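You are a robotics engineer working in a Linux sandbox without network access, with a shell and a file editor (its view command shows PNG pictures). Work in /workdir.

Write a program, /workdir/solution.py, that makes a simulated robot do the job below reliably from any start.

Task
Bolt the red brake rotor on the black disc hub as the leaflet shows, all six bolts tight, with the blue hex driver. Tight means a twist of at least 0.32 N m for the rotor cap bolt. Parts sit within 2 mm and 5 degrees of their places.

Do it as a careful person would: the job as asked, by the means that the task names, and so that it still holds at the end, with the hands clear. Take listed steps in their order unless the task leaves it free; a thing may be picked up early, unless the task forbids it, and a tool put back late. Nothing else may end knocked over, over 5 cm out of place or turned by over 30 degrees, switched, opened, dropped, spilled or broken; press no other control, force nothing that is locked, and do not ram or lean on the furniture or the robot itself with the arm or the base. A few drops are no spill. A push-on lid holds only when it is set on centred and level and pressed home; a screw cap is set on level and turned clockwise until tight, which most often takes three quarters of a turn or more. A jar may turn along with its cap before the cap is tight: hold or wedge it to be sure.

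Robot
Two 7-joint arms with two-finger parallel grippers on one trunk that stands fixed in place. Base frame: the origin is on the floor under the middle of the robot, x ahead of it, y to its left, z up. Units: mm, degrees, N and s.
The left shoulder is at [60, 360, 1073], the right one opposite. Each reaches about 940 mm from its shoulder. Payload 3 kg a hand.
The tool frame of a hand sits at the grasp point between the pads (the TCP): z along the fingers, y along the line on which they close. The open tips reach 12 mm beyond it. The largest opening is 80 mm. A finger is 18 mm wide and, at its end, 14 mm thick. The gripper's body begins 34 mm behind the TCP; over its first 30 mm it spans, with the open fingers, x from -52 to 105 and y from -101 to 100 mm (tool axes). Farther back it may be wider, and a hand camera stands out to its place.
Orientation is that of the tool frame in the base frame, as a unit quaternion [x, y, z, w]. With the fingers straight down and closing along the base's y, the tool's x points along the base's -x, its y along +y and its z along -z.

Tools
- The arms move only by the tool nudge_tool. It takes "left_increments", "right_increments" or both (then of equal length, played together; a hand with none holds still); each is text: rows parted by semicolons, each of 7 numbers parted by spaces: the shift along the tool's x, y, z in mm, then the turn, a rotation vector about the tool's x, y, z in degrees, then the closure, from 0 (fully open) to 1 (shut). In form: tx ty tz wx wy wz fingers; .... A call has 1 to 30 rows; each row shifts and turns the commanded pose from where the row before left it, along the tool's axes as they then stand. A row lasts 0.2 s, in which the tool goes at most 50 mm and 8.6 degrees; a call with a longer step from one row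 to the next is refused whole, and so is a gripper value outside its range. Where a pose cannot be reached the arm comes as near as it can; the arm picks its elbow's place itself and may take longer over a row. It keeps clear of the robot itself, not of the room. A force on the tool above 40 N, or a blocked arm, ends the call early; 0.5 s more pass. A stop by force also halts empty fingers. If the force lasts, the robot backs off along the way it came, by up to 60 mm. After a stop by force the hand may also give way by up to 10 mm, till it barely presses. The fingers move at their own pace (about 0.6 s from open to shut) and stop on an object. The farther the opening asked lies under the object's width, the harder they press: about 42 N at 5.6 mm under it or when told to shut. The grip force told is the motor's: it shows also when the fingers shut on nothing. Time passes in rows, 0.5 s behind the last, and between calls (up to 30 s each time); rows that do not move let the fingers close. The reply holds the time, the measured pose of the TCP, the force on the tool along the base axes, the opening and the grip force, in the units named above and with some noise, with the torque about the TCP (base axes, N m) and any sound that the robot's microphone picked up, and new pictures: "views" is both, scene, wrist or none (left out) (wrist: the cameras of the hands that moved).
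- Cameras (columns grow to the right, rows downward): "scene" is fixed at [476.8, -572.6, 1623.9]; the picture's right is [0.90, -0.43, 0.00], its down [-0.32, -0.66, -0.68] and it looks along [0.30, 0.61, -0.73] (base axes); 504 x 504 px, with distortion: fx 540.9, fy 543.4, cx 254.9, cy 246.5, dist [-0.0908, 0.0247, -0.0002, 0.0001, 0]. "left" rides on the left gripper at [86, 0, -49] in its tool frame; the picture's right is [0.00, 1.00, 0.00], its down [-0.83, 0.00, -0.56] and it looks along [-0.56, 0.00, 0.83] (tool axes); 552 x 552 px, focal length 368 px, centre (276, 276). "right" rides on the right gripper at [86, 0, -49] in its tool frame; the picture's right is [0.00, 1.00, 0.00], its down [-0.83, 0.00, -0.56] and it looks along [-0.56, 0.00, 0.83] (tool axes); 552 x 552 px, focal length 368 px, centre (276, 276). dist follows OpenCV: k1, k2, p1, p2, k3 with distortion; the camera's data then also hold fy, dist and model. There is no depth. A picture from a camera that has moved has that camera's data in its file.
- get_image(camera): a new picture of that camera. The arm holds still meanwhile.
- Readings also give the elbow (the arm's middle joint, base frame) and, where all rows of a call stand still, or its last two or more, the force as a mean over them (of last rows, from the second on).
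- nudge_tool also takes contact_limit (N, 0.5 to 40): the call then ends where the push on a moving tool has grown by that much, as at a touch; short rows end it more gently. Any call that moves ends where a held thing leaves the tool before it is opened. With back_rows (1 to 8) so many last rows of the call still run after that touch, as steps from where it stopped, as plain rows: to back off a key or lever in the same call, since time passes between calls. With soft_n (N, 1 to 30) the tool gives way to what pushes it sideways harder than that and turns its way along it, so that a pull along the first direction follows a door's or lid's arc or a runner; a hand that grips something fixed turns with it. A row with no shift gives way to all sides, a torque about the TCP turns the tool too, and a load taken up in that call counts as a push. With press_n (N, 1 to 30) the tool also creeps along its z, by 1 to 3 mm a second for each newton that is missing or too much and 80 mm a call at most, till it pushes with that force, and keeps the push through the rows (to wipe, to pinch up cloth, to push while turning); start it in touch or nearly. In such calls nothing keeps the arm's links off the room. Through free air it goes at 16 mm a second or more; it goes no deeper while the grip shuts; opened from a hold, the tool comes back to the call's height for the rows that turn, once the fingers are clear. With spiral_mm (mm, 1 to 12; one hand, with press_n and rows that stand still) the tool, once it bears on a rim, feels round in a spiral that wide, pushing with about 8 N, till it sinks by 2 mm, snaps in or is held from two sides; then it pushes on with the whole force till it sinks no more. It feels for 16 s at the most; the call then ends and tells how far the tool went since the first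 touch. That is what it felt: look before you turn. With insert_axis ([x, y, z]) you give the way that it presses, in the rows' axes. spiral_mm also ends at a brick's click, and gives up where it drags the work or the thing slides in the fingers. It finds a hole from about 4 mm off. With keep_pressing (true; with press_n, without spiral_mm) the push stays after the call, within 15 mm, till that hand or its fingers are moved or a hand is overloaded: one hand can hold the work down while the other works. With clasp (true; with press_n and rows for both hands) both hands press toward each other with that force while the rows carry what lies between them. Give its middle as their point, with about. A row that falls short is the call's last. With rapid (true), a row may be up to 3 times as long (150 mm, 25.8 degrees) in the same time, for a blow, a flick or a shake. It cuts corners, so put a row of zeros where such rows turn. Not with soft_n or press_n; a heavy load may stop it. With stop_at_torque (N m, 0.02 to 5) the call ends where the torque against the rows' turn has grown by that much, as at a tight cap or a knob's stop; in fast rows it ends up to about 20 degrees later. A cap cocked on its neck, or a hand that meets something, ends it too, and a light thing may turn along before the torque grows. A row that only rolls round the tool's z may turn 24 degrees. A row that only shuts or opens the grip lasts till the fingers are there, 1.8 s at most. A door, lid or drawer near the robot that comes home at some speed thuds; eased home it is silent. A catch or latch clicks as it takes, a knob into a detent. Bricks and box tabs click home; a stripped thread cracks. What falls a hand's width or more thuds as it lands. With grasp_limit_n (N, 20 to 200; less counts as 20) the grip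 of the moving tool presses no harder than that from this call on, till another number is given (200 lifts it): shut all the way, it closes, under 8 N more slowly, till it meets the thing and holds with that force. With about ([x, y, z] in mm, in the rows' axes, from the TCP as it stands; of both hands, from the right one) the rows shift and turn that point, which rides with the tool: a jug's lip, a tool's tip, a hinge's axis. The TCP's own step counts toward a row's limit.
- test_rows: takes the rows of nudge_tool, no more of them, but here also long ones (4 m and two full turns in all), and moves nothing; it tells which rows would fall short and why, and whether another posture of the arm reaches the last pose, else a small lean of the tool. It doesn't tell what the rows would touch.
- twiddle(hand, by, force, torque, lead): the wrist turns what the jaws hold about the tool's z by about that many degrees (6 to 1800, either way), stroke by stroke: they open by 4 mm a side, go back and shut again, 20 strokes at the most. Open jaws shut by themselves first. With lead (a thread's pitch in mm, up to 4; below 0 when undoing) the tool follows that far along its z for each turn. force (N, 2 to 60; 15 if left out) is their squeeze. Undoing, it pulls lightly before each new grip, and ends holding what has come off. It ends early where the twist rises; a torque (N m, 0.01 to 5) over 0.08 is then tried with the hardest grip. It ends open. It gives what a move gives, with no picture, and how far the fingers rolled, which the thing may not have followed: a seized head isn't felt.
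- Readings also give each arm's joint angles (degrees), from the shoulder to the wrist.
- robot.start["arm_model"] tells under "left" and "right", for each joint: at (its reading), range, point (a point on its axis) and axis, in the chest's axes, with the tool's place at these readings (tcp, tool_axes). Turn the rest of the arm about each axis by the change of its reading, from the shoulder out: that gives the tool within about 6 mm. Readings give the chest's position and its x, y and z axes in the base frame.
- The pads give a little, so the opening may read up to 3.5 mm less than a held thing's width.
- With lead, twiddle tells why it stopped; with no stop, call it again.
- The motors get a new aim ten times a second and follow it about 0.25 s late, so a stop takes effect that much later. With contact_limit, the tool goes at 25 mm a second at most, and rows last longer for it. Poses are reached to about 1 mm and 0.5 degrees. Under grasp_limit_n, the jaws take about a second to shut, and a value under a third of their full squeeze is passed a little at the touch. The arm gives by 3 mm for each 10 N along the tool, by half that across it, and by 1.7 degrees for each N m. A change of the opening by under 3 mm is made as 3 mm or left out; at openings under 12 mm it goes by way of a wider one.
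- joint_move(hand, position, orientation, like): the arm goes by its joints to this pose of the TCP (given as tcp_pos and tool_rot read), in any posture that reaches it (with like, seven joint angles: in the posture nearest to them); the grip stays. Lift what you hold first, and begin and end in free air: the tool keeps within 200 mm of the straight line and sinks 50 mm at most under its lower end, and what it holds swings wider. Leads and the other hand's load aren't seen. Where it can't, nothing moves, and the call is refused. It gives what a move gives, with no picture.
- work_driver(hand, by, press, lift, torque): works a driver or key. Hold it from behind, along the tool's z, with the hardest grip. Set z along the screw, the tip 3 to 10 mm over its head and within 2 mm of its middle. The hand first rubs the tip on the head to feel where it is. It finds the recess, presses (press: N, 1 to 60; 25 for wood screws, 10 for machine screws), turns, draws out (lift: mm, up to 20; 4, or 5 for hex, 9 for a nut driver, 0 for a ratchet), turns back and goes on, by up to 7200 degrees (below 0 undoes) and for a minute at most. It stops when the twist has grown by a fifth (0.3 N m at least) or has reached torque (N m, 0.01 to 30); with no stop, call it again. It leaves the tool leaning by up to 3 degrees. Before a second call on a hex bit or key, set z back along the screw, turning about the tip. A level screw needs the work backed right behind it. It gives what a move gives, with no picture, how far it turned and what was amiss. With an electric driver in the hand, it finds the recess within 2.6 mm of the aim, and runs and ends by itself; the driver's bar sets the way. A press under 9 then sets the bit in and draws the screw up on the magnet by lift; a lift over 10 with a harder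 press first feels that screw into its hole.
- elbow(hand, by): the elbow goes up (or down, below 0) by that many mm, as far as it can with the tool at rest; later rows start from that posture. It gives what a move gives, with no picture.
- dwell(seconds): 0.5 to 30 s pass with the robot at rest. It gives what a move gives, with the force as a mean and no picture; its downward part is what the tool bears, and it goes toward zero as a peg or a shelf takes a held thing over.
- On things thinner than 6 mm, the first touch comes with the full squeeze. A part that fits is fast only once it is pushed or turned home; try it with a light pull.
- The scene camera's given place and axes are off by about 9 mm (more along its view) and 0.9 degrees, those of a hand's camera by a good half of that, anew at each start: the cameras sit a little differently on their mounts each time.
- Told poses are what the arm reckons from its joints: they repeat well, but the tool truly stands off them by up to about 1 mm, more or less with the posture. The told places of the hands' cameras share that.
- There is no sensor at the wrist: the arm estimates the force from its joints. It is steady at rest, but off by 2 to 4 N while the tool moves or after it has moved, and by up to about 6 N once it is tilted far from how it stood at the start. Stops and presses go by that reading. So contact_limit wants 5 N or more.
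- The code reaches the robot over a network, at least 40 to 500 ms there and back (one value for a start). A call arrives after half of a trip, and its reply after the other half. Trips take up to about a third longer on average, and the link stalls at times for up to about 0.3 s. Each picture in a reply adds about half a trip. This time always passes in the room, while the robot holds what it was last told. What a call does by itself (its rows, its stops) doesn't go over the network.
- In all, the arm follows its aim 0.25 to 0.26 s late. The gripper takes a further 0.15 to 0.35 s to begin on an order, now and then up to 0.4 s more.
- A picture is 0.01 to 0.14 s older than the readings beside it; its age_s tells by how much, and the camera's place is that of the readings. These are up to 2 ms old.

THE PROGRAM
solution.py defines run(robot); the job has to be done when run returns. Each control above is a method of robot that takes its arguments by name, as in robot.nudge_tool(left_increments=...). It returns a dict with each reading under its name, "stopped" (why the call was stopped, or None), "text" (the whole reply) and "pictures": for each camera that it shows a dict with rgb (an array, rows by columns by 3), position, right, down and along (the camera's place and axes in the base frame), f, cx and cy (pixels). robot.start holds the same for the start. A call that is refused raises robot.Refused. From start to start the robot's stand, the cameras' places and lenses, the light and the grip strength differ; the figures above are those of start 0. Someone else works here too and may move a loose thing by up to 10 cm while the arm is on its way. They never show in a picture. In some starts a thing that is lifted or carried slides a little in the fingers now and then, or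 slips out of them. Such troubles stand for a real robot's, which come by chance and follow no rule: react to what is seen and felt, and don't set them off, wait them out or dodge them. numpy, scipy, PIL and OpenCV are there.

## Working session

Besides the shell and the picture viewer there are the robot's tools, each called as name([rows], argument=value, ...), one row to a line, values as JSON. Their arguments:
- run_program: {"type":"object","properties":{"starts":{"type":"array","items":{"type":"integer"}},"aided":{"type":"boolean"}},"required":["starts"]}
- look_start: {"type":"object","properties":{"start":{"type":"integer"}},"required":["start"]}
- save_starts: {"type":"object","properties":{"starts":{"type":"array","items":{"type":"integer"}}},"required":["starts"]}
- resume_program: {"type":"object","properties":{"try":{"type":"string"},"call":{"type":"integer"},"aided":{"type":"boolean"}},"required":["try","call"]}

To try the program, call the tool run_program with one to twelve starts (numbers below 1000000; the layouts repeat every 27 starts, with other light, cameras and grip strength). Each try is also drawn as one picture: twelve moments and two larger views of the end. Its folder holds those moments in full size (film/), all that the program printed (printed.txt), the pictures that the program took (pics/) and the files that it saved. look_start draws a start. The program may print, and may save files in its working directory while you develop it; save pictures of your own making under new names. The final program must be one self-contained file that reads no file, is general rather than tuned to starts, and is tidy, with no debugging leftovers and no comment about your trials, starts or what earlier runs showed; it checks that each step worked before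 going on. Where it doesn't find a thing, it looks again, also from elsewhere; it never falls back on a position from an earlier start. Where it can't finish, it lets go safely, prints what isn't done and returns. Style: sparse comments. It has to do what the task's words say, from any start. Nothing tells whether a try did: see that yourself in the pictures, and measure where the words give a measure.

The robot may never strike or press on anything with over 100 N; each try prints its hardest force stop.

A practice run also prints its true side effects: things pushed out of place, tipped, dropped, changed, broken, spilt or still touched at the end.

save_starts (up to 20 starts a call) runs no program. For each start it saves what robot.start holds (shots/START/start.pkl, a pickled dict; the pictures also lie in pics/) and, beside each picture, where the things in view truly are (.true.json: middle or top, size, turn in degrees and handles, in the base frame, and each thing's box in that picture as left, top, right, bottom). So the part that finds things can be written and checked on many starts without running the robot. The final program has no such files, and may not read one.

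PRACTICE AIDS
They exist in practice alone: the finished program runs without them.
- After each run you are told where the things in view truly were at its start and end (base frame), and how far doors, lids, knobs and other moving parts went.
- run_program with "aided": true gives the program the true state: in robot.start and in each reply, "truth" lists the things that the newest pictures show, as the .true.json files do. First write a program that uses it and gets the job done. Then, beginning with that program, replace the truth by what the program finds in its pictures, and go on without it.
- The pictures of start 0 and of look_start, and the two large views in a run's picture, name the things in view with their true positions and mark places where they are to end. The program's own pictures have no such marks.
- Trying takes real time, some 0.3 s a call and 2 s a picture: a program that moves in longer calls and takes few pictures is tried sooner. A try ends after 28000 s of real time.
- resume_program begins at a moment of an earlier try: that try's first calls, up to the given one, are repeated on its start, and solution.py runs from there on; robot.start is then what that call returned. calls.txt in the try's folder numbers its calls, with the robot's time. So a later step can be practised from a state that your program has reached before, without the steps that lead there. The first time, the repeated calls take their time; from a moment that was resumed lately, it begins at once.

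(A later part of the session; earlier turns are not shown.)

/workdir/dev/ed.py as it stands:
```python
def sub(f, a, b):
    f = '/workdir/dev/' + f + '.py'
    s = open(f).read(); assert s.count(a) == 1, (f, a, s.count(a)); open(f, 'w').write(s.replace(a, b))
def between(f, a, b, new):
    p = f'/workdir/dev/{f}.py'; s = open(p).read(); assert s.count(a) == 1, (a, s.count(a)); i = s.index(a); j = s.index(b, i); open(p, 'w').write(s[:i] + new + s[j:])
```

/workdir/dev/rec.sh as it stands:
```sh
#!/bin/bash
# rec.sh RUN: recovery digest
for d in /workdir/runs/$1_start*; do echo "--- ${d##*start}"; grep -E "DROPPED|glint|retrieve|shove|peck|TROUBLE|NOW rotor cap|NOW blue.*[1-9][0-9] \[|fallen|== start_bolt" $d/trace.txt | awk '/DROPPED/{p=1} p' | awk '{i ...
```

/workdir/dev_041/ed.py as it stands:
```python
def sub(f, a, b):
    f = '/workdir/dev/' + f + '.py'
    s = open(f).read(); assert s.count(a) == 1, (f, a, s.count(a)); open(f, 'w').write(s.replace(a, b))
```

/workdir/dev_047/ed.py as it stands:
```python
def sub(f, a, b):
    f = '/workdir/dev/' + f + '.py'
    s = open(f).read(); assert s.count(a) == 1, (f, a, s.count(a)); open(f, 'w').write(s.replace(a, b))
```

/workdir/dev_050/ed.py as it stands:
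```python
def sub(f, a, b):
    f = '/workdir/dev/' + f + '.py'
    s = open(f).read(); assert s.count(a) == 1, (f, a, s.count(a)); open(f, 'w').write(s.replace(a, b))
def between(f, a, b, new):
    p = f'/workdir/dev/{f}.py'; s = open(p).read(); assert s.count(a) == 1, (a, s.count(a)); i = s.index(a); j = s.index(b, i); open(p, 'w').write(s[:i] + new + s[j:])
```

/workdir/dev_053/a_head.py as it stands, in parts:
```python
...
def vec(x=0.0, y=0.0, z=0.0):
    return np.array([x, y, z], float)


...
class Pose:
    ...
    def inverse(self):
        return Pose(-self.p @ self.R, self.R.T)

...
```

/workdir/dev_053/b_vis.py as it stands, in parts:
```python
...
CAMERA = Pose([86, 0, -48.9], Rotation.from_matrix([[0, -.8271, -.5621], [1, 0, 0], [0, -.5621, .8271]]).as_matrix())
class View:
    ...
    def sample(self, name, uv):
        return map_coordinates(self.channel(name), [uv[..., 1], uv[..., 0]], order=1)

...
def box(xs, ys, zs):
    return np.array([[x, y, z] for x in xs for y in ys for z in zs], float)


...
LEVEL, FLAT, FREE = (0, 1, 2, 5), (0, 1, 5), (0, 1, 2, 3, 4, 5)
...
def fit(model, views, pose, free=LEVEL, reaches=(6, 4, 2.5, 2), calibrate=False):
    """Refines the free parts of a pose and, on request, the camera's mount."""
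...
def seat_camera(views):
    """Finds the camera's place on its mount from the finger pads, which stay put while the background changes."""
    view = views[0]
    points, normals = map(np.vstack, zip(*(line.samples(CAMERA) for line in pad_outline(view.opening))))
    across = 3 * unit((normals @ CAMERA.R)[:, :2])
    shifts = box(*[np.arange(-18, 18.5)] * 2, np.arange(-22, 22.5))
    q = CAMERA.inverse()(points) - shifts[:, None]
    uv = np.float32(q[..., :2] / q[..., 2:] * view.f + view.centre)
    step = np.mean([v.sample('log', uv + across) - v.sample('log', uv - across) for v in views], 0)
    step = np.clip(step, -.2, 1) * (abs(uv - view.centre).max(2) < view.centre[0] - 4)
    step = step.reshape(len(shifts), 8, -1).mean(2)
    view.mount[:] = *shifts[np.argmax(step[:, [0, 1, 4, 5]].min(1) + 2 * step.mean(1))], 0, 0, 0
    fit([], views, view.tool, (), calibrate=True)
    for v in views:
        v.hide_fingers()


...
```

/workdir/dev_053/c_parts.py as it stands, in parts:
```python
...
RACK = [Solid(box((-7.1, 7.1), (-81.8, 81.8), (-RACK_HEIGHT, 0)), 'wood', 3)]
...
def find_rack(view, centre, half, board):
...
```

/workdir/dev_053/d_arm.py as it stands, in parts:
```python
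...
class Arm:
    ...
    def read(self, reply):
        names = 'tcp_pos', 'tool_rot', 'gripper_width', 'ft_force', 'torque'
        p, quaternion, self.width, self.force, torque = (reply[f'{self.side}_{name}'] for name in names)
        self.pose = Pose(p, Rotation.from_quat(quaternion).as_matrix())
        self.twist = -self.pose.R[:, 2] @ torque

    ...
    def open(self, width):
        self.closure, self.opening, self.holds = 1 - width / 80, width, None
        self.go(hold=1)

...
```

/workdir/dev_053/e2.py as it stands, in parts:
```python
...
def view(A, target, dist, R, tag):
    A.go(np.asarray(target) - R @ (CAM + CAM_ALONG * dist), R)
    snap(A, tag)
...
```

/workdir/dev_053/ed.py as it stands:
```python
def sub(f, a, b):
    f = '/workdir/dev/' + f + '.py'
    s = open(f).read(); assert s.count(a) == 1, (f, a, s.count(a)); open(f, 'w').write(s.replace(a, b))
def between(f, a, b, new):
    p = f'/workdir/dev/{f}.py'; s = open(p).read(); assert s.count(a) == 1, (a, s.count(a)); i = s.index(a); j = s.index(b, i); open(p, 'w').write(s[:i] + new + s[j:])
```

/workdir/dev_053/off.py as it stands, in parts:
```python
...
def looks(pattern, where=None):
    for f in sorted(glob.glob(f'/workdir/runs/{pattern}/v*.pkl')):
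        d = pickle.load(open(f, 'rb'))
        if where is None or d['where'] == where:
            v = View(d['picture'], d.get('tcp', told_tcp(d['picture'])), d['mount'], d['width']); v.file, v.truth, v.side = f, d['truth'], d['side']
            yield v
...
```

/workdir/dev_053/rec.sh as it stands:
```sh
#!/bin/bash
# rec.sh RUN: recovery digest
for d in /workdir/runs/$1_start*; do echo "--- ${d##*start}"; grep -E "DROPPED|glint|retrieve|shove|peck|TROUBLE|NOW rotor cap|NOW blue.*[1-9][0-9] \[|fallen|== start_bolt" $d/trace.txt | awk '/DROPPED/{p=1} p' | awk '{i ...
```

run_program(starts=[162,163,164,165,166,167,168,169,170,171,172,173], aided=true)

```text
start 162: the program ran to its end; ended at 704 s after 340 calls; force stops 0; side effects: blue driver on the floor; picture: runs/054_start162/film.png
truly, at the start (base frame, mm): red brake rotor middle [760.0, 240.0, 838.0], turned -70.0 degrees; rotor cap bolt middle [690.0, -30.0, 825.0], turned -90.0 degrees; rotor cap bolt middle [690.0, -58.0, 825.0], turned -90.0 degrees; rotor cap bolt middle [690.0, -86.0, 825.0], turned -90.0 degrees; rotor cap bolt middle [690.0, -114.0, 825.0], turned -90.0 degrees; rotor cap bolt middle [690.0, -142.0, 825.0], turned -90.0 degrees; rotor cap bolt middle [690.0, -170.0, 825.0], turned -90.0 degrees; blue hex driver middle [800.0, -120.0, 871.0], turned -90.0 degrees; rotor job board middle [740.0, 70.0, 824.0], turned -90.0 degrees; black disc hub middle [785.0, 70.0, 877.0], turned -90.0 degrees; green star driver middle [730.0, 529.0, 806.0], turned -90.0 degrees
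truly, at the end (base frame, mm): red brake rotor middle [652.0, 97.0, 931.0], turned -88.0 degrees; rotor cap bolt middle [690.0, -30.0, 825.0], turned -90.0 degrees; rotor cap bolt middle [690.0, -58.0, 825.0], turned -90.0 degrees; rotor cap bolt middle [690.0, -86.0, 825.0], turned -90.0 degrees; rotor cap bolt middle [690.0, -114.0, 825.0], turned -90.0 degrees; rotor cap bolt middle [690.0, -142.0, 825.0], turned -90.0 degrees; rotor cap bolt middle [690.0, -170.0, 825.0], turned -90.0 degrees
tighten: the driver is not in the fingers
at call 104 235.6
survey: the driver was not found
at call 150 330.8
survey: the driver was not found
at call 220 473.5
survey: the driver was not found
at call 258 547.6
survey: the driver was not found
at call 296 621.3
survey: the driver was not found
at call 334 696.2
Not done: 0 of the 6 bolts are in and 0 are tight.

start 163: the program ran to its end; ended at 642 s after 336 calls; force stops 0; side effects: none; picture: runs/054_start163/film.png
truly, at the start (base frame, mm): red brake rotor middle [660.0, 190.0, 838.0], turned -70.0 degrees; rotor cap bolt middle [590.0, -108.0, 825.0], turned -90.0 degrees; rotor cap bolt middle [590.0, -136.0, 825.0], turned -90.0 degrees; rotor cap bolt middle [590.0, -164.0, 825.0], turned -90.0 degrees; rotor cap bolt middle [590.0, -192.0, 825.0], turned -90.0 degrees; rotor cap bolt middle [590.0, -220.0, 825.0], turned -90.0 degrees; blue hex driver middle [700.0, -170.0, 871.0], turned -90.0 degrees; black disc hub middle [685.0, 20.0, 877.0], turned -90.0 degrees; rotor job board middle [640.0, 20.0, 824.0], turned -90.0 degrees; rotor leaflet middle [860.0, -230.0, 933.0], turned -90.0 degrees; green star driver middle [630.0, 479.0, 806.0], turned -90.0 degrees
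truly, at the end (base frame, mm): red brake rotor middle [686.0, 16.0, 934.0], turned -89.0 degrees; rotor cap bolt middle [590.0, -80.0, 825.0], turned -90.0 degrees; rotor cap bolt middle [590.0, -108.0, 825.0], turned -90.0 degrees; rotor cap bolt middle [590.0, -136.0, 825.0], turned -90.0 degrees; rotor cap bolt middle [590.0, -164.0, 825.0], turned -90.0 degrees; rotor cap bolt middle [590.0, -192.0, 825.0], turned -90.0 degrees; rotor cap bolt middle [590.0, -220.0, 825.0], turned -90.0 degrees; green star driver middle [630.0, 479.0, 806.0], turned -90.0 degrees
truly, parts that move: mountain bike axle turns from 0 (shut) to 360 (open) degrees: -0 at the start, -0 to -0 on the way, -0 at the end
tighten: the driver is not in the fingers
at call 88 155.6
take_driver: the driver is not in the fingers
at call 130 229.2
survey: the rotor was not found
at call 180 327.3
survey: the rotor was not found
at call 230 428.1
survey: the rotor was not found
at call 280 529.0
survey: the rotor was not found
at call 330 629.8
Not done: 0 of the 6 bolts are in and 0 are tight.

start 164: the program ran to its end; ended at 589 s after 348 calls; force stops 0; side effects: none; picture: runs/054_start164/film.png
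truly, at the start (base frame, mm): red brake rotor middle [710.0, 190.0, 838.0], turned -70.0 degrees; rotor cap bolt middle [640.0, -80.0, 825.0], turned -90.0 degrees; rotor cap bolt middle [640.0, -108.0, 825.0], turned -90.0 degrees; rotor cap bolt middle [640.0, -136.0, 825.0], turned -90.0 degrees; rotor cap bolt middle [640.0, -164.0, 825.0], turned -90.0 degrees; rotor cap bolt middle [640.0, -192.0, 825.0], turned -90.0 degrees; rotor cap bolt middle [640.0, -220.0, 825.0], turned -90.0 degrees; blue hex driver middle [750.0, -170.0, 871.0], turned -90.0 degrees; black disc hub middle [735.0, 20.0, 877.0], turned -90.0 degrees; rotor job board middle [690.0, 20.0, 824.0], turned -90.0 degrees; green star driver middle [680.0, 479.0, 806.0], turned -90.0 degrees
truly, at the end (base frame, mm): red brake rotor middle [708.0, 47.0, 931.0], turned -90.0 degrees; rotor cap bolt middle [648.0, -66.0, 825.0], turned -91.0 degrees; rotor cap bolt middle [647.0, -94.0, 825.0], turned -91.0 degrees; rotor cap bolt middle [646.0, -122.0, 825.0], turned -91.0 degrees; rotor cap bolt middle [646.0, -150.0, 825.0], turned -91.0 degrees; rotor cap bolt middle [645.0, -178.0, 825.0], turned -91.0 degrees; rotor cap bolt middle [645.0, -206.0, 825.0], turned -91.0 degrees
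truly, parts that move: mountain bike axle turns from 0 (shut) to 360 (open) degrees: -0 at the start, -0 to -0 on the way, -0 at the end
tighten: the driver is not in the fingers
at call 103 183.0
take_driver: the driver is not where it should be
at call 142 249.6
survey: the driver was not found
at call 192 337.0
survey: the driver was not found
at call 242 420.3
survey: the driver was not found
at call 292 502.2
survey: the driver was not found
at call 342 583.8
Not done: 0 of the 6 bolts are in and 0 are tight.

start 165: the program did not end by itself; ended at 44 s after 25 calls; force stops 0; side effects: none; picture: runs/054_start165/film.png
truly, at the start (base frame, mm): red brake rotor middle [710.0, 140.0, 838.0], turned -70.0 degrees; rotor cap bolt middle [640.0, -130.0, 825.0], turned -90.0 degrees; rotor cap bolt middle [640.0, -158.0, 825.0], turned -90.0 degrees; rotor cap bolt middle [640.0, -186.0, 825.0], turned -90.0 degrees; rotor cap bolt middle [640.0, -214.0, 825.0], turned -90.0 degrees; rotor cap bolt middle [640.0, -242.0, 825.0], turned -90.0 degrees; rotor cap bolt middle [640.0, -270.0, 825.0], turned -90.0 degrees; blue hex driver middle [750.0, -220.0, 871.0], turned -90.0 degrees; green star driver middle [680.0, 429.0, 806.0], turned -90.0 degrees; black disc hub middle [735.0, -30.0, 877.0], turned -90.0 degrees; rotor job board middle [690.0, -30.0, 824.0], turned -90.0 degrees; rotor leaflet middle [910.0, -280.0, 933.0], turned -90.0 degrees
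truly, at the end (base frame, mm): red brake rotor middle [710.0, 140.0, 838.0], turned -70.0 degrees; rotor cap bolt middle [640.0, -130.0, 825.0], turned -90.0 degrees; rotor cap bolt middle [640.0, -158.0, 825.0], turned -90.0 degrees; rotor cap bolt middle [640.0, -186.0, 825.0], turned -90.0 degrees; rotor cap bolt middle [640.0, -214.0, 825.0], turned -90.0 degrees; rotor cap bolt middle [640.0, -242.0, 825.0], turned -90.0 degrees; rotor cap bolt middle [640.0, -270.0, 825.0], turned -90.0 degrees; blue hex driver middle [750.0, -220.0, 871.0], turned -90.0 degrees; black disc hub middle [735.0, -30.0, 877.0], turned -90.0 degrees; rotor job board middle [690.0, -30.0, 824.0], turned -90.0 degrees; rotor leaflet middle [910.0, -280.0, 933.0], turned -90.0 degrees; green star driver middle [680.0, 429.0, 806.0], turned -90.0 degrees

start 166: the program ran to its end; ended at 248 s after 144 calls; force stops 0; side effects: none; picture: runs/054_start166/film.png
truly, at the start (base frame, mm): red brake rotor middle [810.0, 140.0, 838.0], turned -70.0 degrees; rotor cap bolt middle [740.0, -130.0, 825.0], turned -90.0 degrees; rotor cap bolt middle [740.0, -158.0, 825.0], turned -90.0 degrees; rotor cap bolt middle [740.0, -186.0, 825.0], turned -90.0 degrees; rotor cap bolt middle [740.0, -214.0, 825.0], turned -90.0 degrees; rotor cap bolt middle [740.0, -242.0, 825.0], turned -90.0 degrees; rotor cap bolt middle [740.0, -270.0, 825.0], turned -90.0 degrees; blue hex driver middle [850.0, -220.0, 871.0], turned -90.0 degrees
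truly, at the end (base frame, mm): red brake rotor middle [704.0, -4.0, 931.0], turned -91.0 degrees; rotor cap bolt middle [740.0, -130.0, 825.0], turned -90.0 degrees; rotor cap bolt middle [740.0, -158.0, 825.0], turned -90.0 degrees; rotor cap bolt middle [740.0, -186.0, 825.0], turned -90.0 degrees; rotor cap bolt middle [740.0, -214.0, 825.0], turned -90.0 degrees; rotor cap bolt middle [740.0, -242.0, 825.0], turned -90.0 degrees; rotor cap bolt middle [740.0, -270.0, 825.0], turned -90.0 degrees
tighten: the driver is not in the fingers
at call 105 184.3
Not done: 0 of the 6 bolts are in and 0 are tight.

start 167: the program ran to its end; ended at 902 s after 461 calls; force stops 0; side effects: none; picture: runs/054_start167/film.png
truly, at the start (base frame, mm): red brake rotor middle [760.0, 190.0, 838.0], turned -70.0 degrees; rotor cap bolt middle [690.0, -80.0, 825.0], turned -90.0 degrees; rotor cap bolt middle [690.0, -108.0, 825.0], turned -90.0 degrees; rotor cap bolt middle [690.0, -136.0, 825.0], turned -90.0 degrees; rotor cap bolt middle [690.0, -164.0, 825.0], turned -90.0 degrees; rotor cap bolt middle [690.0, -192.0, 825.0], turned -90.0 degrees; rotor cap bolt middle [690.0, -220.0, 825.0], turned -90.0 degrees; blue hex driver middle [800.0, -170.0, 871.0], turned -90.0 degrees; rotor leaflet middle [960.0, -230.0, 933.0], turned -90.0 degrees
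truly, at the end (base frame, mm): red brake rotor middle [652.0, 47.0, 931.0], turned -90.0 degrees; rotor cap bolt middle [690.0, -80.0, 825.0], turned -90.0 degrees; rotor cap bolt middle [690.0, -108.0, 825.0], turned -90.0 degrees; rotor cap bolt middle [690.0, -136.0, 825.0], turned -90.0 degrees; rotor cap bolt middle [690.0, -164.0, 825.0], turned -90.0 degrees; rotor cap bolt middle [690.0, -192.0, 825.0], turned -90.0 degrees; rotor cap bolt middle [690.0, -220.0, 825.0], turned -86.0 degrees; blue hex driver middle [662.0, -249.0, 871.0], turned -89.0 degrees
truly, parts that move: mountain bike axle turns from 0 (shut) to 360 (open) degrees: -0 at the start, -0 to -0 on the way, -0 at the end
tighten: the driver is not in the fingers
at call 105 186.3
survey: the driver was not found
at call 175 326.3
survey: the driver was not found
at call 245 468.5
survey: the driver was not found
at call 315 609.9
survey: the driver was not found
at call 385 751.2
survey: the driver was not found
at call 455 892.3
Not done: 0 of the 6 bolts are in and 0 are tight.

start 168: the program ran to its end; ended at 565 s after 285 calls; force stops 1, the hardest at 40 N; side effects: blue driver is still touched; picture: runs/054_start168/film.png
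truly, at the start (base frame, mm): red brake rotor middle [760.0, 240.0, 838.0], turned -70.0 degrees; rotor cap bolt middle [690.0, -30.0, 825.0], turned -90.0 degrees; rotor cap bolt middle [690.0, -58.0, 825.0], turned -90.0 degrees; rotor cap bolt middle [690.0, -86.0, 825.0], turned -90.0 degrees; rotor cap bolt middle [690.0, -114.0, 825.0], turned -90.0 degrees; rotor cap bolt middle [690.0, -142.0, 825.0], turned -90.0 degrees; rotor cap bolt middle [690.0, -170.0, 825.0], turned -90.0 degrees; blue hex driver middle [800.0, -120.0, 871.0], turned -90.0 degrees; black disc hub middle [785.0, 70.0, 877.0], turned -90.0 degrees; rotor job board middle [740.0, 70.0, 824.0], turned -90.0 degrees; green star driver middle [730.0, 529.0, 806.0], turned -90.0 degrees
truly, at the end (base frame, mm): red brake rotor middle [652.0, 96.0, 931.0], turned -89.0 degrees; rotor cap bolt middle [690.0, -30.0, 825.0], turned -90.0 degrees; rotor cap bolt middle [690.0, -58.0, 825.0], turned -90.0 degrees; rotor cap bolt middle [689.0, -87.0, 825.0], turned -87.0 degrees; rotor cap bolt middle [690.0, -114.0, 825.0], turned -90.0 degrees; rotor cap bolt middle [690.0, -142.0, 825.0], turned -90.0 degrees; rotor cap bolt middle [690.0, -170.0, 825.0], turned -90.0 degrees; blue hex driver middle [388.0, -368.0, 1151.0], turned 99.0 degrees
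tighten: the driver is not in the fingers
at call 103 216.3
recover_driver: the right hand was stopped in row 1 (right hand): the force on the tool passed its limit at 40 N (the readings are from after the stop); the commanded pose is now the measured one
at call 151 314.6
survey: out of the right arm's reach
at call 183 377.4
survey: out of the right arm's reach
at call 215 437.0
survey: out of the right arm's reach
at call 247 496.5
survey: out of the right arm's reach
at call 279 556.1
Not done: 0 of the 6 bolts are in and 0 are tight.

start 169: the program ran to its end; ended at 614 s after 336 calls; force stops 0; side effects: none; picture: runs/054_start169/film.png
truly, at the start (base frame, mm): red brake rotor middle [660.0, 190.0, 838.0], turned -70.0 degrees; rotor cap bolt middle [590.0, -80.0, 825.0], turned -90.0 degrees; rotor cap bolt middle [590.0, -108.0, 825.0], turned -90.0 degrees; rotor cap bolt middle [590.0, -136.0, 825.0], turned -90.0 degrees; rotor cap bolt middle [590.0, -164.0, 825.0], turned -90.0 degrees; rotor cap bolt middle [590.0, -192.0, 825.0], turned -90.0 degrees; rotor cap bolt middle [590.0, -220.0, 825.0], turned -90.0 degrees; blue hex driver middle [700.0, -170.0, 871.0], turned -90.0 degrees; black disc hub middle [685.0, 20.0, 877.0], turned -90.0 degrees; rotor leaflet middle [860.0, -230.0, 933.0], turned -90.0 degrees; rotor job board middle [640.0, 20.0, 824.0], turned -90.0 degrees; green star driver middle [630.0, 479.0, 806.0], turned -90.0 degrees
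truly, at the end (base frame, mm): red brake rotor middle [691.0, 9.0, 936.0], turned -98.0 degrees; rotor cap bolt middle [590.0, -80.0, 825.0], turned -90.0 degrees; rotor cap bolt middle [590.0, -108.0, 825.0], turned -90.0 degrees; rotor cap bolt middle [590.0, -136.0, 825.0], turned -90.0 degrees; rotor cap bolt middle [590.0, -164.0, 825.0], turned -90.0 degrees; rotor cap bolt middle [590.0, -192.0, 825.0], turned -90.0 degrees; rotor cap bolt middle [590.0, -220.0, 825.0], turned -90.0 degrees; green star driver middle [630.0, 479.0, 806.0], turned -90.0 degrees
tighten: the driver is not in the fingers
at call 88 149.3
take_driver: the driver is not in the fingers
at call 130 219.3
survey: the rotor was not found
at call 180 312.9
survey: the rotor was not found
at call 230 409.3
survey: the rotor was not found
at call 280 505.8
survey: the rotor was not found
at call 330 602.6
Not done: 0 of the 6 bolts are in and 0 are tight.

start 170: the program ran to its end; ended at 1269 s after 582 calls; force stops 0; side effects: none; picture: runs/054_start170/film.png
truly, at the start (base frame, mm): red brake rotor middle [710.0, 190.0, 838.0], turned -70.0 degrees; rotor cap bolt middle [640.0, -80.0, 825.0], turned -90.0 degrees; rotor cap bolt middle [640.0, -108.0, 825.0], turned -90.0 degrees; rotor cap bolt middle [640.0, -136.0, 825.0], turned -90.0 degrees; rotor cap bolt middle [640.0, -164.0, 825.0], turned -90.0 degrees; rotor cap bolt middle [640.0, -192.0, 825.0], turned -90.0 degrees; rotor cap bolt middle [640.0, -220.0, 825.0], turned -90.0 degrees; blue hex driver middle [750.0, -170.0, 871.0], turned -90.0 degrees; black disc hub middle [735.0, 20.0, 877.0], turned -90.0 degrees; green star driver middle [680.0, 479.0, 806.0], turned -90.0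 degrees; rotor job board middle [690.0, 20.0, 824.0], turned -90.0 degrees
truly, at the end (base frame, mm): red brake rotor middle [699.0, 35.0, 931.0], turned -90.0 degrees; rotor cap bolt middle [640.0, -80.0, 825.0], turned -90.0 degrees; rotor cap bolt middle [640.0, -108.0, 825.0], turned -90.0 degrees; rotor cap bolt middle [640.0, -136.0, 825.0], turned -90.0 degrees; rotor cap bolt middle [640.0, -164.0, 825.0], turned -90.0 degrees; rotor cap bolt middle [640.0, -192.0, 825.0], turned -90.0 degrees; rotor cap bolt middle [640.0, -220.0, 825.0], turned -90.0 degrees
truly, parts that move: mountain bike axle turns from 0 (shut) to 360 (open) degrees: -0 at the start, -0 to -0 on the way, -0 at the end; wheel cassette turns from 0 (shut) to 360 (open) degrees: -0 at the start, -0 to -0 on the way, -0 at the end
tighten: the driver is not in the fingers
at call 103 233.5
recover_driver: the fallen part is not in the fingers
at call 282 636.1
survey: the driver was not found
at call 340 760.6
survey: the driver was not found
at call 430 949.2
survey: the driver was not found
at call 492 1077.8
survey: the driver was not found
at call 576 1258.9
Not done: 0 of the 6 bolts are in and 0 are tight.

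start 171: the program ran to its end; ended at 394 s after 218 calls; force stops 0; side effects: none; picture: runs/054_start171/film.png
truly, at the start (base frame, mm): red brake rotor middle [710.0, 140.0, 838.0], turned -70.0 degrees; rotor cap bolt middle [640.0, -130.0, 825.0], turned -90.0 degrees; rotor cap bolt middle [640.0, -158.0, 825.0], turned -90.0 degrees; rotor cap bolt middle [640.0, -186.0, 825.0], turned -90.0 degrees; rotor cap bolt middle [640.0, -214.0, 825.0], turned -90.0 degrees; rotor cap bolt middle [640.0, -242.0, 825.0], turned -90.0 degrees; rotor cap bolt middle [640.0, -270.0, 825.0], turned -90.0 degrees; blue hex driver middle [750.0, -220.0, 871.0], turned -90.0 degrees; green star driver middle [680.0, 429.0, 806.0], turned -90.0 degrees; black disc hub middle [735.0, -30.0, 877.0], turned -90.0 degrees; rotor job board middle [690.0, -30.0, 824.0], turned -90.0 degrees; rotor leaflet middle [910.0, -280.0, 933.0], turned -90.0 degrees
truly, at the end (base frame, mm): red brake rotor middle [735.0, -30.0, 931.0], turned -90.0 degrees; rotor cap bolt middle [639.0, -130.0, 825.0], turned -91.0 degrees; rotor cap bolt middle [640.0, -158.0, 825.0], turned -90.0 degrees; rotor cap bolt middle [640.0, -186.0, 825.0], turned -90.0 degrees; rotor cap bolt middle [640.0, -214.0, 825.0], turned -90.0 degrees; rotor cap bolt middle [640.0, -242.0, 825.0], turned -90.0 degrees; rotor cap bolt middle [640.0, -270.0, 825.0], turned -90.0 degrees; green star driver middle [680.0, 429.0, 806.0], turned -90.0 degrees
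tighten: the driver is not in the fingers
at call 88 155.1
Not done: 0 of the 6 bolts are in and 0 are tight.

start 172: the program ran to its end; ended at 275 s after 144 calls; force stops 0; side effects: none; picture: runs/054_start172/film.png
truly, at the start (base frame, mm): red brake rotor middle [810.0, 140.0, 838.0], turned -70.0 degrees; rotor cap bolt middle [740.0, -130.0, 825.0], turned -90.0 degrees; rotor cap bolt middle [740.0, -158.0, 825.0], turned -90.0 degrees; rotor cap bolt middle [740.0, -186.0, 825.0], turned -90.0 degrees; rotor cap bolt middle [740.0, -214.0, 825.0], turned -90.0 degrees; rotor cap bolt middle [740.0, -242.0, 825.0], turned -90.0 degrees; rotor cap bolt middle [740.0, -270.0, 825.0], turned -90.0 degrees; blue hex driver middle [850.0, -220.0, 871.0], turned -90.0 degrees; rotor job board middle [790.0, -30.0, 824.0], turned -90.0 degrees; black disc hub middle [835.0, -30.0, 877.0], turned -90.0 degrees
truly, at the end (base frame, mm): red brake rotor middle [706.0, -4.0, 931.0], turned -91.0 degrees; rotor cap bolt middle [740.0, -130.0, 825.0], turned -90.0 degrees; rotor cap bolt middle [740.0, -158.0, 825.0], turned -90.0 degrees; rotor cap bolt middle [740.0, -186.0, 825.0], turned -90.0 degrees; rotor cap bolt middle [740.0, -214.0, 825.0], turned -90.0 degrees; rotor cap bolt middle [740.0, -242.0, 825.0], turned -90.0 degrees; rotor cap bolt middle [740.0, -270.0, 825.0], turned -90.0 degrees
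tighten: the driver is not in the fingers
at call 105 205.1
Not done: 0 of the 6 bolts are in and 0 are tight.

start 173: the program ran to its end; ended at 389 s after 198 calls; force stops 0; side effects: none; picture: runs/054_start173/film.png
truly, at the start (base frame, mm): red brake rotor middle [760.0, 190.0, 838.0], turned -70.0 degrees; rotor cap bolt middle [690.0, -80.0, 825.0], turned -90.0 degrees; rotor cap bolt middle [690.0, -108.0, 825.0], turned -90.0 degrees; rotor cap bolt middle [690.0, -136.0, 825.0], turned -90.0 degrees; rotor cap bolt middle [690.0, -164.0, 825.0], turned -90.0 degrees; rotor cap bolt middle [690.0, -192.0, 825.0], turned -90.0 degrees; rotor cap bolt middle [690.0, -220.0, 825.0], turned -90.0 degrees; blue hex driver middle [800.0, -170.0, 871.0], turned -90.0 degrees; green star driver middle [730.0, 479.0, 806.0], turned -90.0 degrees; rotor job board middle [740.0, 20.0, 824.0], turned -90.0 degrees; black disc hub middle [785.0, 20.0, 877.0], turned -90.0 degrees
truly, at the end (base frame, mm): red brake rotor middle [651.0, 47.0, 931.0], turned -90.0 degrees; rotor cap bolt middle [690.0, -80.0, 825.0], turned -90.0 degrees; rotor cap bolt middle [690.0, -108.0, 825.0], turned -90.0 degrees; rotor cap bolt middle [690.0, -136.0, 825.0], turned -90.0 degrees; rotor cap bolt middle [690.0, -164.0, 825.0], turned -90.0 degrees; rotor cap bolt middle [690.0, -192.0, 825.0], turned -90.0 degrees; rotor cap bolt middle [690.0, -220.0, 825.0], turned -90.0 degrees
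tighten: the driver is not in the fingers
at call 102 193.3
Not done: 0 of the 6 bolts are in and 0 are tight.
```

```bash
cd /workdir; dev/rec.sh 054 150 | cut -c1-150 | head -170; cat runs/054_start165/printed.txt; tail -5 runs/054_start165/trace.txt | cut -c1-200; tail -3 runs/054_start165/calls.txt | cut -c1-200
```

```text
--- 162
103 DROPPED driver 5 9 <753.0 -63.7 1079.3 y-51.3 t1.7>
104 ## the driver is not in the fingers
150 ## the driver was not found
220 ## the driver was not found
258 ## the driver was not found
296 ## the driver was not found
334 ## the driver was not found
--- 163
87 DROPPED driver 10 14 <692.9 -65.9 1081.8 y-11.8 t0.2>
88 ## the driver is not in the fingers
130 ## the driver is not in the fingers
131 NOW blue hex driver [540.0 -4.0 871.0] 150.0 180 [809.0 933.0]
180 ## the rotor was not found
181 NOW blue hex driver [540.0 -4.0 871.0] 150.0 180 [809.0 933.0]
230 ## the rotor was not found
231 NOW blue hex driver [540.0 -4.0 871.0] 150.0 180 [809.0 933.0]
280 ## the rotor was not found
281 NOW blue hex driver [540.0 -4.0 871.0] 150.0 180 [809.0 933.0]
330 ## the rotor was not found
331 NOW blue hex driver [540.0 -4.0 871.0] 150.0 180 [809.0 933.0]
--- 164
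102 DROPPED driver 12 16 <711.1 -31.7 1081.3 y3.9 t0.1>
103 ## the driver is not in the fingers
104 NOW blue hex driver [770.0 251.0 871.0] -51.0 180 [809.0 933.0]
142 ## the driver is not where it should be
143 NOW blue hex driver [781.0 260.0 871.0] -51.0 180 [809.0 933.0]
182 fallen <779.1 259.0 819.9 y-59.3 t35.8> [0.4 0.1 0.2 0.1]
192 ## the driver was not found
232 fallen <777.9 259.0 823.2 y-60.3 t40.6> [0.4 0.1 0.1 0.0]
242 ## the driver was not found
282 fallen <778.3 259.9 823.9 y-69.6 t52.9> [0.5 0.1 0.1 0.0]
292 ## the driver was not found
332 fallen <774.5 260.9 829.1 y-70.6 t55.3> [0.5 0.1 0.0 0.0]
342 ## the driver was not found
--- 165
--- 166
104 DROPPED driver 0 4 <835.6 -223.8 1081.1 y-90.2 t5.4>
105 ## the driver is not in the fingers
--- 167
104 DROPPED driver 1 5 <789.9 -159.8 1081.6 y-83.0 t0.2>
105 ## the driver is not in the fingers
106 NOW blue hex driver [662.0 -249.0 871.0] -89.0 180 [809.0 933.0]
145 fallen <661.4 -239.9 813.1 y-63.9 t83.4> [0.2 0.0 0.2 0.1]
155 fallen <661.5 -240.0 812.6 y-66.3 t83.1> [0.2 0.0 0.3 0.1]
165 fallen <661.6 -240.2 812.0 y-70.2 t83.7> [0.3 0.0 0.2 0.1]
175 fallen <660.3 -250.2 822.4 y-87.9 t21.5> [0.3 0.1 0.3 0.1]
175 ## the driver was not found
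176 NOW blue hex driver [662.0 -249.0 871.0] -89.0 180 [809.0 933.0]
215 fallen <660.3 -245.7 806.9 y-89.7 t77.3> [0.3 0.0 0.2 0.0]
225 fallen <660.7 -264.9 805.6 y-91.2 t79.5> [0.3 0.0 0.2 0.0]
235 fallen <662.4 -245.8 810.7 y-118.7 t80.6> [0.1 0.0 0.4 0.1]
245 fallen <662.4 -250.8 823.1 y89.4 t22.3> [0.3 0.1 0.2 0.1]
245 ## the driver was not found
246 NOW blue hex driver [662.0 -249.0 871.0] -89.0 180 [809.0 933.0]
285 fallen <661.5 -240.1 813.4 y-65.7 t82.9> [0.3 0.0 0.2 0.0]
295 fallen <661.1 -249.1 821.5 y-90.6 t20.6> [0.2 0.1 0.3 0.1]
305 fallen <661.8 -241.0 812.4 y-72.9 t83.7> [0.2 0.0 0.2 0.1]
315 fallen <661.6 -240.9 813.0 y-69.1 t84.5> [0.3 0.0 0.2 0.1]
315 ## the driver was not found
316 NOW blue hex driver [662.0 -249.0 871.0] -89.0 180 [809.0 933.0]
355 fallen <660.9 -268.2 806.3 y-91.2 t77.9> [0.2 0.0 0.2 0.0]
365 fallen <661.3 -249.3 821.0 y-90.5 t20.7> [0.2 0.2 0.2 0.1]
375 fallen <662.2 -250.3 821.7 y88.8 t20.6> [0.2 0.1 0.2 0.1]
385 fallen <661.5 -246.4 807.5 y-79.1 t78.6> [0.3 0.1 0.2 0.0]
385 ## the driver was not found
386 NOW blue hex driver [662.0 -249.0 871.0] -89.0 180 [809.0 933.0]
425 fallen <661.7 -239.9 813.8 y-63.5 t83.4> [0.3 0.1 0.2 0.1]
435 fallen <661.1 -249.3 821.0 y-90.3 t20.6> [0.2 0.1 0.3 0.1]
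445 fallen <661.2 -249.2 821.9 y-90.7 t22.1> [0.2 0.1 0.2 0.2]
455 fallen <661.5 -240.9 813.4 y-68.6 t84.6> [0.3 0.1 0.2 0.1]
455 ## the driver was not found
456 NOW blue hex driver [662.0 -249.0 871.0] -89.0 180 [809.0 933.0]
--- 168
102 DROPPED driver 9 13 <719.2 -18.7 1081.0 y-20.2 t1.0>
103 ## the driver is not in the fingers
143 fallen <607.1 -24.4 814.2 y59.3 t79.2> [0.7 0.6 0.8 0.6]
144 retrieve 29 False [<641.4 -44.9 832.0 y-46.9 t15.0> <734.8 -170.2 840.1 y150.0 t15.0>]
151 ## the right hand was stopped in row 1 (right hand): the force on the tool passed its limit at 40 N (the readings are from after the stop); the co
152 NOW blue hex driver [652.0 -53.0 837.0] -115.0 81 [812.0 862.0]
183 ## out of the right arm's reach
184 NOW blue hex driver [641.0 72.0 1133.0] 93.0 90 [1121.0 1145.0]
215 ## out of the right arm's reach
216 NOW blue hex driver [640.0 71.0 1132.0] 91.0 90 [1120.0 1145.0]
247 ## out of the right arm's reach
248 NOW blue hex driver [640.0 71.0 1133.0] 90.0 90 [1121.0 1145.0]
279 ## out of the right arm's reach
280 NOW blue hex driver [639.0 72.0 1134.0] 86.0 90 [1122.0 1146.0]
--- 169
87 DROPPED driver 10 14 <691.7 -64.6 1080.7 y-11.9 t0.4>
88 ## the driver is not in the fingers
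130 ## the driver is not in the fingers
131 NOW blue hex driver [693.0 -125.0 817.0] 67.0 90 [809.0 826.0]
180 ## the rotor was not found
181 NOW blue hex driver [693.0 -125.0 817.0] 67.0 90 [809.0 826.0]
230 ## the rotor was not found
231 NOW blue hex driver [693.0 -125.0 817.0] 67.0 90 [809.0 826.0]
280 ## the rotor was not found
281 NOW blue hex driver [693.0 -125.0 817.0] 67.0 90 [809.0 826.0]
330 ## the rotor was not found
331 NOW blue hex driver [693.0 -125.0 817.0] 67.0 90 [809.0 826.0]
--- 170
102 DROPPED driver 11 15 <715.0 -44.7 1080.6 y-3.5 t0.2>
103 ## the driver is not in the fingers
104 NOW blue hex driver [749.0 -100.0 827.0] 36.0 75 [783.0 871.0]
159 fallen <786.4 -135.0 839.4 y35.6 t75.0> [0.7 0.7 0.8 0.8]
164 retrieve 2 True [<752.2 -101.8 836.6 y-44.0 t0.0> <741.2 -168.6 915.9 y-10.0 t75.0>]
 36 pecks -0.2
282 ## the fallen part is not in the fingers
283 NOW blue hex driver [804.0 -180.0 873.0] 84.0 68 [835.0 910.0]
322 fallen <856.1 -170.8 883.9 y-0.2 t87.4> [0.2 0.1 0.3 0.1]
340 ## the driver was not found
341 NOW blue hex driver [804.0 -180.0 873.0] 84.0 68 [835.0 910.0]
412 fallen <855.1 -170.9 887.3 y11.4 t88.9> [0.3 0.1 0.3 0.1]
430 ## the driver was not found
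431 NOW blue hex driver [804.0 -180.0 873.0] 84.0 68 [835.0 910.0]
492 ## the driver was not found
493 NOW blue hex driver [804.0 -180.0 873.0] 84.0 68 [835.0 910.0]
558 fallen <858.0 -171.0 877.8 y-21.7 t82.2> [0.3 0.1 0.2 0.2]
576 ## the driver was not found
577 NOW blue hex driver [804.0 -180.0 873.0] 84.0 68 [835.0 910.0]
--- 171
87 DROPPED driver 5 9 <745.4 -164.1 1080.0 y-50.0 t0.2>
88 ## the driver is not in the fingers
89 NOW blue hex driver [684.0 -171.0 822.0] -155.0 79 [790.0 855.0]
128 fallen <665.8 -123.0 831.9 y24.8 t78.9> [0.6 0.7 0.6 0.7]
132 retrieve 40 False [<688.5 -182.9 828.1 y-69.1 t10.0> <670.2 -294.8 836.8 y-0.0 t0.0>]
159 fallen <608.7 -297.6 817.0 y-88.0 t89.9> [0.7 0.7 0.6 0.6]
169 retrieve 189 True [<674.3 -295.4 827.0 y-178.0 t22.0> <748.1 -229.9 896.9 y80.0 t68.0>]
--- 172
104 DROPPED driver 0 4 <835.1 -223.3 1080.4 y-89.7 t5.9>
105 ## the driver is not in the fingers
--- 173
101 DROPPED driver 11 15 <702.4 -44.0 1082.0 y-6.4 t0.1>
102 ## the driver is not in the fingers
103 NOW blue hex driver [749.0 -54.0 822.0] 28.0 80 [791.0 853.0]
142 fallen <727.1 -8.0 830.6 y28.1 t79.7> [0.8 0.6 0.6 0.7]
143 retrieve 79 False [<755.7 -69.9 827.7 y-65.1 t0.0> <720.1 -245.3 850.1 y-0.0 t20.0>]
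167 fallen <658.0 -246.7 817.0 y-91.4 t89.7> [0.8 0.8 0.6 0.7]
169 retrieve 197 True [<720.2 -248.3 825.7 y178.5 t10.0> <791.4 -170.3 899.9 y-0.0 t80.2>]
  21   36.5     look 6 e [-0.07 -0.39  0.31] [-0.14  0.12 -0.31]
  22   39.6     r go 11 <599.60 -173.40 975.90 y145.31 t0.16> e [-0.22  0.73  0.46] f [0.00 -0.60 -0.70] tw 0.26 w 68.00 g 0.10  
  23   39.6     look 7 e [-0.22  0.73  0.46] [-0.1   0.14 -0.02]
  24   44.0     r go 18 <627.90 -248.80 975.50 y-104.63 t0.00> e [0.35 0.49 0.06] f [-0.40 -1.30 -0.90] tw 0.26 w 68.00 g 0.00  
  25   44.0     look 8 e [0.35 0.49 0.06] [ 0.05 -0.02  0.1 ]
23 39.7 s get_image
24 44.0 s nudge_tool
25 44.2 s get_image
```

```bash
cd /workdir && ls -la runs/054_start165/ | head -30; cat runs/054_start165/trace.txt | cut -c1-160 | tail -14; free -m; cat > dev/t72.py <<'EOF'
exec(open('/workdir/dev/off.py').read())
import time, resource
vs = [v for v in looks('054_start165')]
print([(v.file[-8:], v.side, v.mount) for v in vs])
views = vs[-3:]
m = views[0].mount
for v in views: v.mount = m
t = time.time()
seat_camera(views); print(m, time.time() - t, resource.getrusage(0).ru_maxrss / 1e3)
g = find_rack(views[0], vec(640, -200, 827), 30, 808.5); print(g, time.time() - t)
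g = fit(RACK, views[:1], g, FLAT, (10, 6)); print(g, time.time() - t)
p = fit(RACK, views, g, reaches=(8, 5, 3, 2), calibrate=True); print(p, m, time.time() - t, resource.getrusage(0).ru_maxrss / 1e3)
EOF
timeout 300 python3 dev/t72.py
```

```text
total 9180
drwxr-xr-x   4 agent agent    4096 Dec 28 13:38 .
drwxr-xr-x 210 agent agent   12288 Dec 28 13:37 ..
-rw-r--r--   1 agent agent     501 Jan  1  1970 calls.txt
drwxr-xr-x   2 agent agent    4096 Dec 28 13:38 film
-rw-r--r--   1 agent agent 1022077 Jan  1  1970 film.png
drwxr-xr-x   2 agent agent    4096 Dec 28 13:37 pics
-rw-r--r--   1 agent agent       0 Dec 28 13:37 printed.txt
-rw-r--r--   1 agent agent   83855 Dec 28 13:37 solution.py
-rw-r--r--   1 agent agent    3168 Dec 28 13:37 trace.txt
-rw-r--r--   1 agent agent  916175 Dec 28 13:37 v000.pkl
-rw-r--r--   1 agent agent  916175 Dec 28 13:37 v001.pkl
-rw-r--r--   1 agent agent  916173 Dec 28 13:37 v002.pkl
-rw-r--r--   1 agent agent  916561 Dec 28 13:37 v003.pkl
-rw-r--r--   1 agent agent  916306 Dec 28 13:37 v004.pkl
-rw-r--r--   1 agent agent  916301 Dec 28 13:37 v005.pkl
-rw-r--r--   1 agent agent  916301 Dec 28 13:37 v006.pkl
-rw-r--r--   1 agent agent  916301 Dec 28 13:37 v007.pkl
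-rw-r--r--   1 agent agent  916301 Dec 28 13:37 v008.pkl
  15   24.0     l go 17 <695.10 179.20 975.20 y111.19 t0.16> e [-0.34  0.19 -0.26] f [1.30 1.00 -0.30] tw -0.08 w 68.00 g 0.00  
  16   24.0     look 4 e [-0.34  0.19 -0.26] [-0.07  0.21  0.08]
  16   24.0 hunted <709.98 140.34 837.67 y-9.37 t0.24>
  16   24.0 cal [ 2.82  0.06  4.5   0.24 -0.03 -0.18] [0.97 0.99 0.97]
  16   24.0 rotor <709.72 140.33 837.84 y-10.00 t0.00>
  17   31.7     l go 11 <399.20 398.90 1149.80 y180.00 t0.36> e [-0.8 -1.1 -0.2] f [0.40 0.80 -1.00] tw 0.03 w 68.00 g 0.10  
  18   34.2     r go 9 <573.00 -184.40 1073.10 y-173.35 t0.36> e [-0.24  0.15 -0.13] f [0.40 -0.30 -1.20] tw 0.22 w 68.00 g 0.00  
  19   34.2     look 5 e [-0.24  0.15 -0.13] [ 0.16 -0.37  0.02]
  20   36.5     r go 6 <557.00 -225.00 958.00 y-164.92 t14.82> e [-0.07 -0.39  0.31] f [-0.90 0.70 -1.30] tw 0.21 w 68.00 g 0.10  
  21   36.5     look 6 e [-0.07 -0.39  0.31] [-0.14  0.12 -0.31]
  22   39.6     r go 11 <599.60 -173.40 975.90 y145.31 t0.16> e [-0.22  0.73  0.46] f [0.00 -0.60 -0.70] tw 0.26 w 68.00 g 0.10  
  23   39.6     look 7 e [-0.22  0.73  0.46] [-0.1   0.14 -0.02]
  24   44.0     r go 18 <627.90 -248.80 975.50 y-104.63 t0.00> e [0.35 0.49 0.06] f [-0.40 -1.30 -0.90] tw 0.26 w 68.00 g 0.00  
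  25   44.0     look 8 e [0.35 0.49 0.06] [ 0.05 -0.02  0.1 ]
               total        used        free      shared  buff/cache   available
Mem:            3984         333        3691          13         166        3651
Swap:              0           0           0
[('v000.pkl', 'left', array([0., 0., 0., 0., 0., 0.])), ('v001.pkl', 'left', array([0., 0., 0., 0., 0., 0.])), ('v002.pkl', 'left', array([0., 0., 0., 0., 0., 0.])), ('v003.pkl', 'left', array([0., 0., 0., 0., 0., 0.])), ('v004.pkl', 'left', array([0., 0., 0., 0., 0., 0.])), ('v005.pkl', 'right', array([0., 0., 0., 0., 0., 0.])), ('v006.pkl', 'right', array([0., 0., 0., 0., 0., 0.])), ('v007.pkl', 'right', array([0., 0., 0., 0., 0., 0.])), ('v008.pkl', 'right', array([0., 0., 0., 0., 0., 0.]))]
[ 3.85 -2.19  2.18  0.   -0.   -0.  ] 2.1754841804504395 551.86
<636.00 -200.00 826.50 y0.00 t0.00> 2.26625657081604
<639.77 -199.27 826.50 y-0.24 t0.00> 2.279553174972534
<640.14 -199.26 826.33 y-0.14 t0.00> [ 3.97 -2.26  2.23 -0.04 -0.07 -0.02] 2.4193296432495117 551.86
```

```bash
cd /workdir && cat > /tmp/e3.py <<'EOF'
exec(open('/workdir/dev/ed.py').read())
between('b_vis', "    shifts = box(*[np.arange(-18, 18.5)] * 2", "    fit([], views, view.tool, (), calibrate=True)", """
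    def contrast(shifts):
        q = CAMERA.inverse()(points) - shifts[:, None]
        uv = np.float32(q[..., :2] / q[..., 2:] * view.f + view.centre)
        step = np.mean([v.sample('log', uv + across) - v.sample('log', uv - across) for v in views], 0)
        step = np.clip(step, -.2, 1) * (abs(uv - view.centre).max(2) < view.centre[0] - 4)
        step = step.reshape(len(shifts), 8, -1).mean(2)
        return step[:, [0, 1, 4, 5]].min(1) + 2 * step.mean(1)

    layers = np.stack([box(range(-18, 19), range(-18, 19), [z]) for z in range(-22, 23)])
    view.mount[:] = *layers.reshape(-1, 3)[np.argmax([contrast(layer) for layer in layers])], 0, 0, 0
""")
sub('b_vis', "    return np.array([[x, y, z] for x in xs for y in ys for z in zs], float)", "    return np.stack(np.meshgrid(xs, ys, zs, indexing='ij'), -1).reshape(-1, 3).astype(float)")
EOF
python3 /tmp/e3.py; python3 dev/t72.py | tail -4; for s in 166 172 163 169; do echo "-- $s"; awk '$1>=88' runs/054_start$s/trace.txt | grep -E "DROPPED|handle|driver|TROUBLE|=====" | grep -v " go " | cut -c1-150 | head -14; done
```

```text
[ 3.85 -2.19  2.18  0.   -0.   -0.  ] 1.8793933391571045 172.688
<636.00 -200.00 826.50 y0.00 t0.00> 1.9725122451782227
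<639.77 -199.27 826.50 y-0.24 t0.00> 1.9841125011444092
<640.14 -199.26 826.33 y-0.14 t0.00> [ 3.97 -2.26  2.23 -0.04 -0.07 -0.02] 2.1250760555267334 176.244
-- 166
  95  165.1 ===== mount_rotor
  98  173.4 seen driver <849.85 -220.72 922.36 y-90.20 t0.00> 0.98 moved [-0.09 -0.36  0.  ] tried 0
 103  181.2         TRUE blue hex driver [847.00 -220.00 935.00] -90.00 3 [872.00 997.00]
 103  181.2 seen driver <844.13 -221.99 986.49 y89.79 t2.93> 0.96 moved [-0.17  0.01  0.59] tried 0
 103  181.2 seen driver <844.14 -222.15 986.57 y89.78 t3.31> 0.90 moved [ 0.02 -0.16  0.07] tried 0
 103  181.2 seen driver <844.15 -222.11 986.56 y89.78 t3.37> 0.92 moved [ 0.    0.04 -0.01] tried 0
 103  181.2 driver <0.10 0.12 -0.67 y-180.00 t0.51> [  0.43  -0.85 113.03]
 103  181.2 ===== take_driver
 104  183.0 DROPPED driver 0 4 <835.60 -223.80 1081.10 y-90.20 t5.44>
 105  184.3 ##### TROUBLE the driver is not in the fingers
 105  184.3 ===== trouble
 106  184.3         NOW blue hex driver [852.00 -220.00 871.00] -90.00 3 [809.00 933.00]
 107  184.3         NOW blue hex driver [852.00 -220.00 871.00] -90.00 3 [809.00 933.00]
 115  196.5         TRUE blue hex driver [852.00 -220.00 871.00] -90.00 3 [809.00 933.00]
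-- 172
  95  184.2 ===== mount_rotor
  98  193.0 seen driver <849.80 -220.51 922.54 y-90.11 t0.00> 0.98 moved [-0.05 -0.52  0.  ] tried 0
 103  201.4         TRUE blue hex driver [848.00 -221.00 935.00] -90.00 3 [873.00 997.00]
 103  201.4 seen driver <845.13 -222.44 987.11 y90.22 t2.28> 0.94 moved [-0.07 -0.34  1.01] tried 0
 103  201.4 seen driver <845.14 -222.32 987.11 y90.24 t2.83> 0.96 moved [0.01 0.12 0.  ] tried 0
 103  201.4 seen driver <845.14 -222.34 987.11 y90.23 t2.88> 0.96 moved [-0.   -0.02 -0.  ] tried 0
 103  201.4 driver <0.23 0.02 -1.01 y180.00 t0.62> [ -0.27  -1.11 112.68]
 103  201.4 ===== take_driver
 104  203.8 DROPPED driver 0 4 <835.10 -223.30 1080.40 y-89.70 t5.94>
 105  205.1 ##### TROUBLE the driver is not in the fingers
 105  205.1 ===== trouble
 106  205.1         NOW blue hex driver [852.00 -221.00 871.00] -90.00 3 [807.00 935.00]
 107  205.1         NOW blue hex driver [852.00 -221.00 871.00] -90.00 3 [807.00 935.00]
 115  218.4         TRUE blue hex driver [852.00 -221.00 871.00] -90.00 3 [807.00 935.00]
-- 163
  88  155.6 ##### TROUBLE the driver is not in the fingers
  88  155.6 ===== trouble
  89  155.6         NOW blue hex driver [692.00 -87.00 871.00] -30.00 3 [808.00 934.00]
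  90  155.6         NOW blue hex driver [692.00 -87.00 871.00] -30.00 3 [808.00 934.00]
  98  170.5         TRUE blue hex driver [692.00 -87.00 871.00] -30.00 3 [808.00 934.00]
 124  218.5 handle <692.81 -84.92 923.10 y-29.70 t0.00> 0.59
 124  218.5 driver <692.81 -84.92 923.10 y-29.70 t0.00>
 124  218.5 ===== survey
 127  224.7 seen driver <693.62 -84.79 923.10 y-30.34 t0.00> 0.91 moved [0.81 0.13 0.  ] tried 0
 130  229.2 ##### TROUBLE the driver is not in the fingers
 130  229.2 ===== trouble
 131  229.2         NOW blue hex driver [540.00 -4.00 871.00] 150.00 180 [809.00 933.00]
 132  229.2         NOW blue hex driver [540.00 -4.00 871.00] 150.00 180 [809.00 933.00]
 140  242.7         TRUE blue hex driver [540.00 -4.00 871.00] 150.00 180 [809.00 933.00]
-- 169
  88  149.3 ##### TROUBLE the driver is not in the fingers
  88  149.3 ===== trouble
  89  149.3         NOW blue hex driver [697.00 -88.00 871.00] -28.00 4 [808.00 934.00]
  90  149.3         NOW blue hex driver [697.00 -88.00 871.00] -28.00 4 [808.00 934.00]
  98  162.7         TRUE blue hex driver [697.00 -88.00 871.00] -28.00 4 [808.00 934.00]
 124  208.8 handle <698.25 -83.81 922.57 y-27.36 t0.00> 0.77
 124  208.8 driver <698.25 -83.81 922.57 y-27.36 t0.00>
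 124  208.8 ===== survey
 127  214.9 seen driver <698.56 -83.83 922.57 y-27.58 t0.00> 0.86 moved [ 0.31 -0.02  0.  ] tried 0
 130  219.3 ##### TROUBLE the driver is not in the fingers
 130  219.3 ===== trouble
 131  219.3         NOW blue hex driver [693.00 -125.00 817.00] 67.00 90 [809.00 826.00]
 132  219.3         NOW blue hex driver [693.00 -125.00 817.00] 67.00 90 [809.00 826.00]
 140  232.3         TRUE blue hex driver [693.00 -125.00 817.00] 67.00 90 [809.00 826.00]
```

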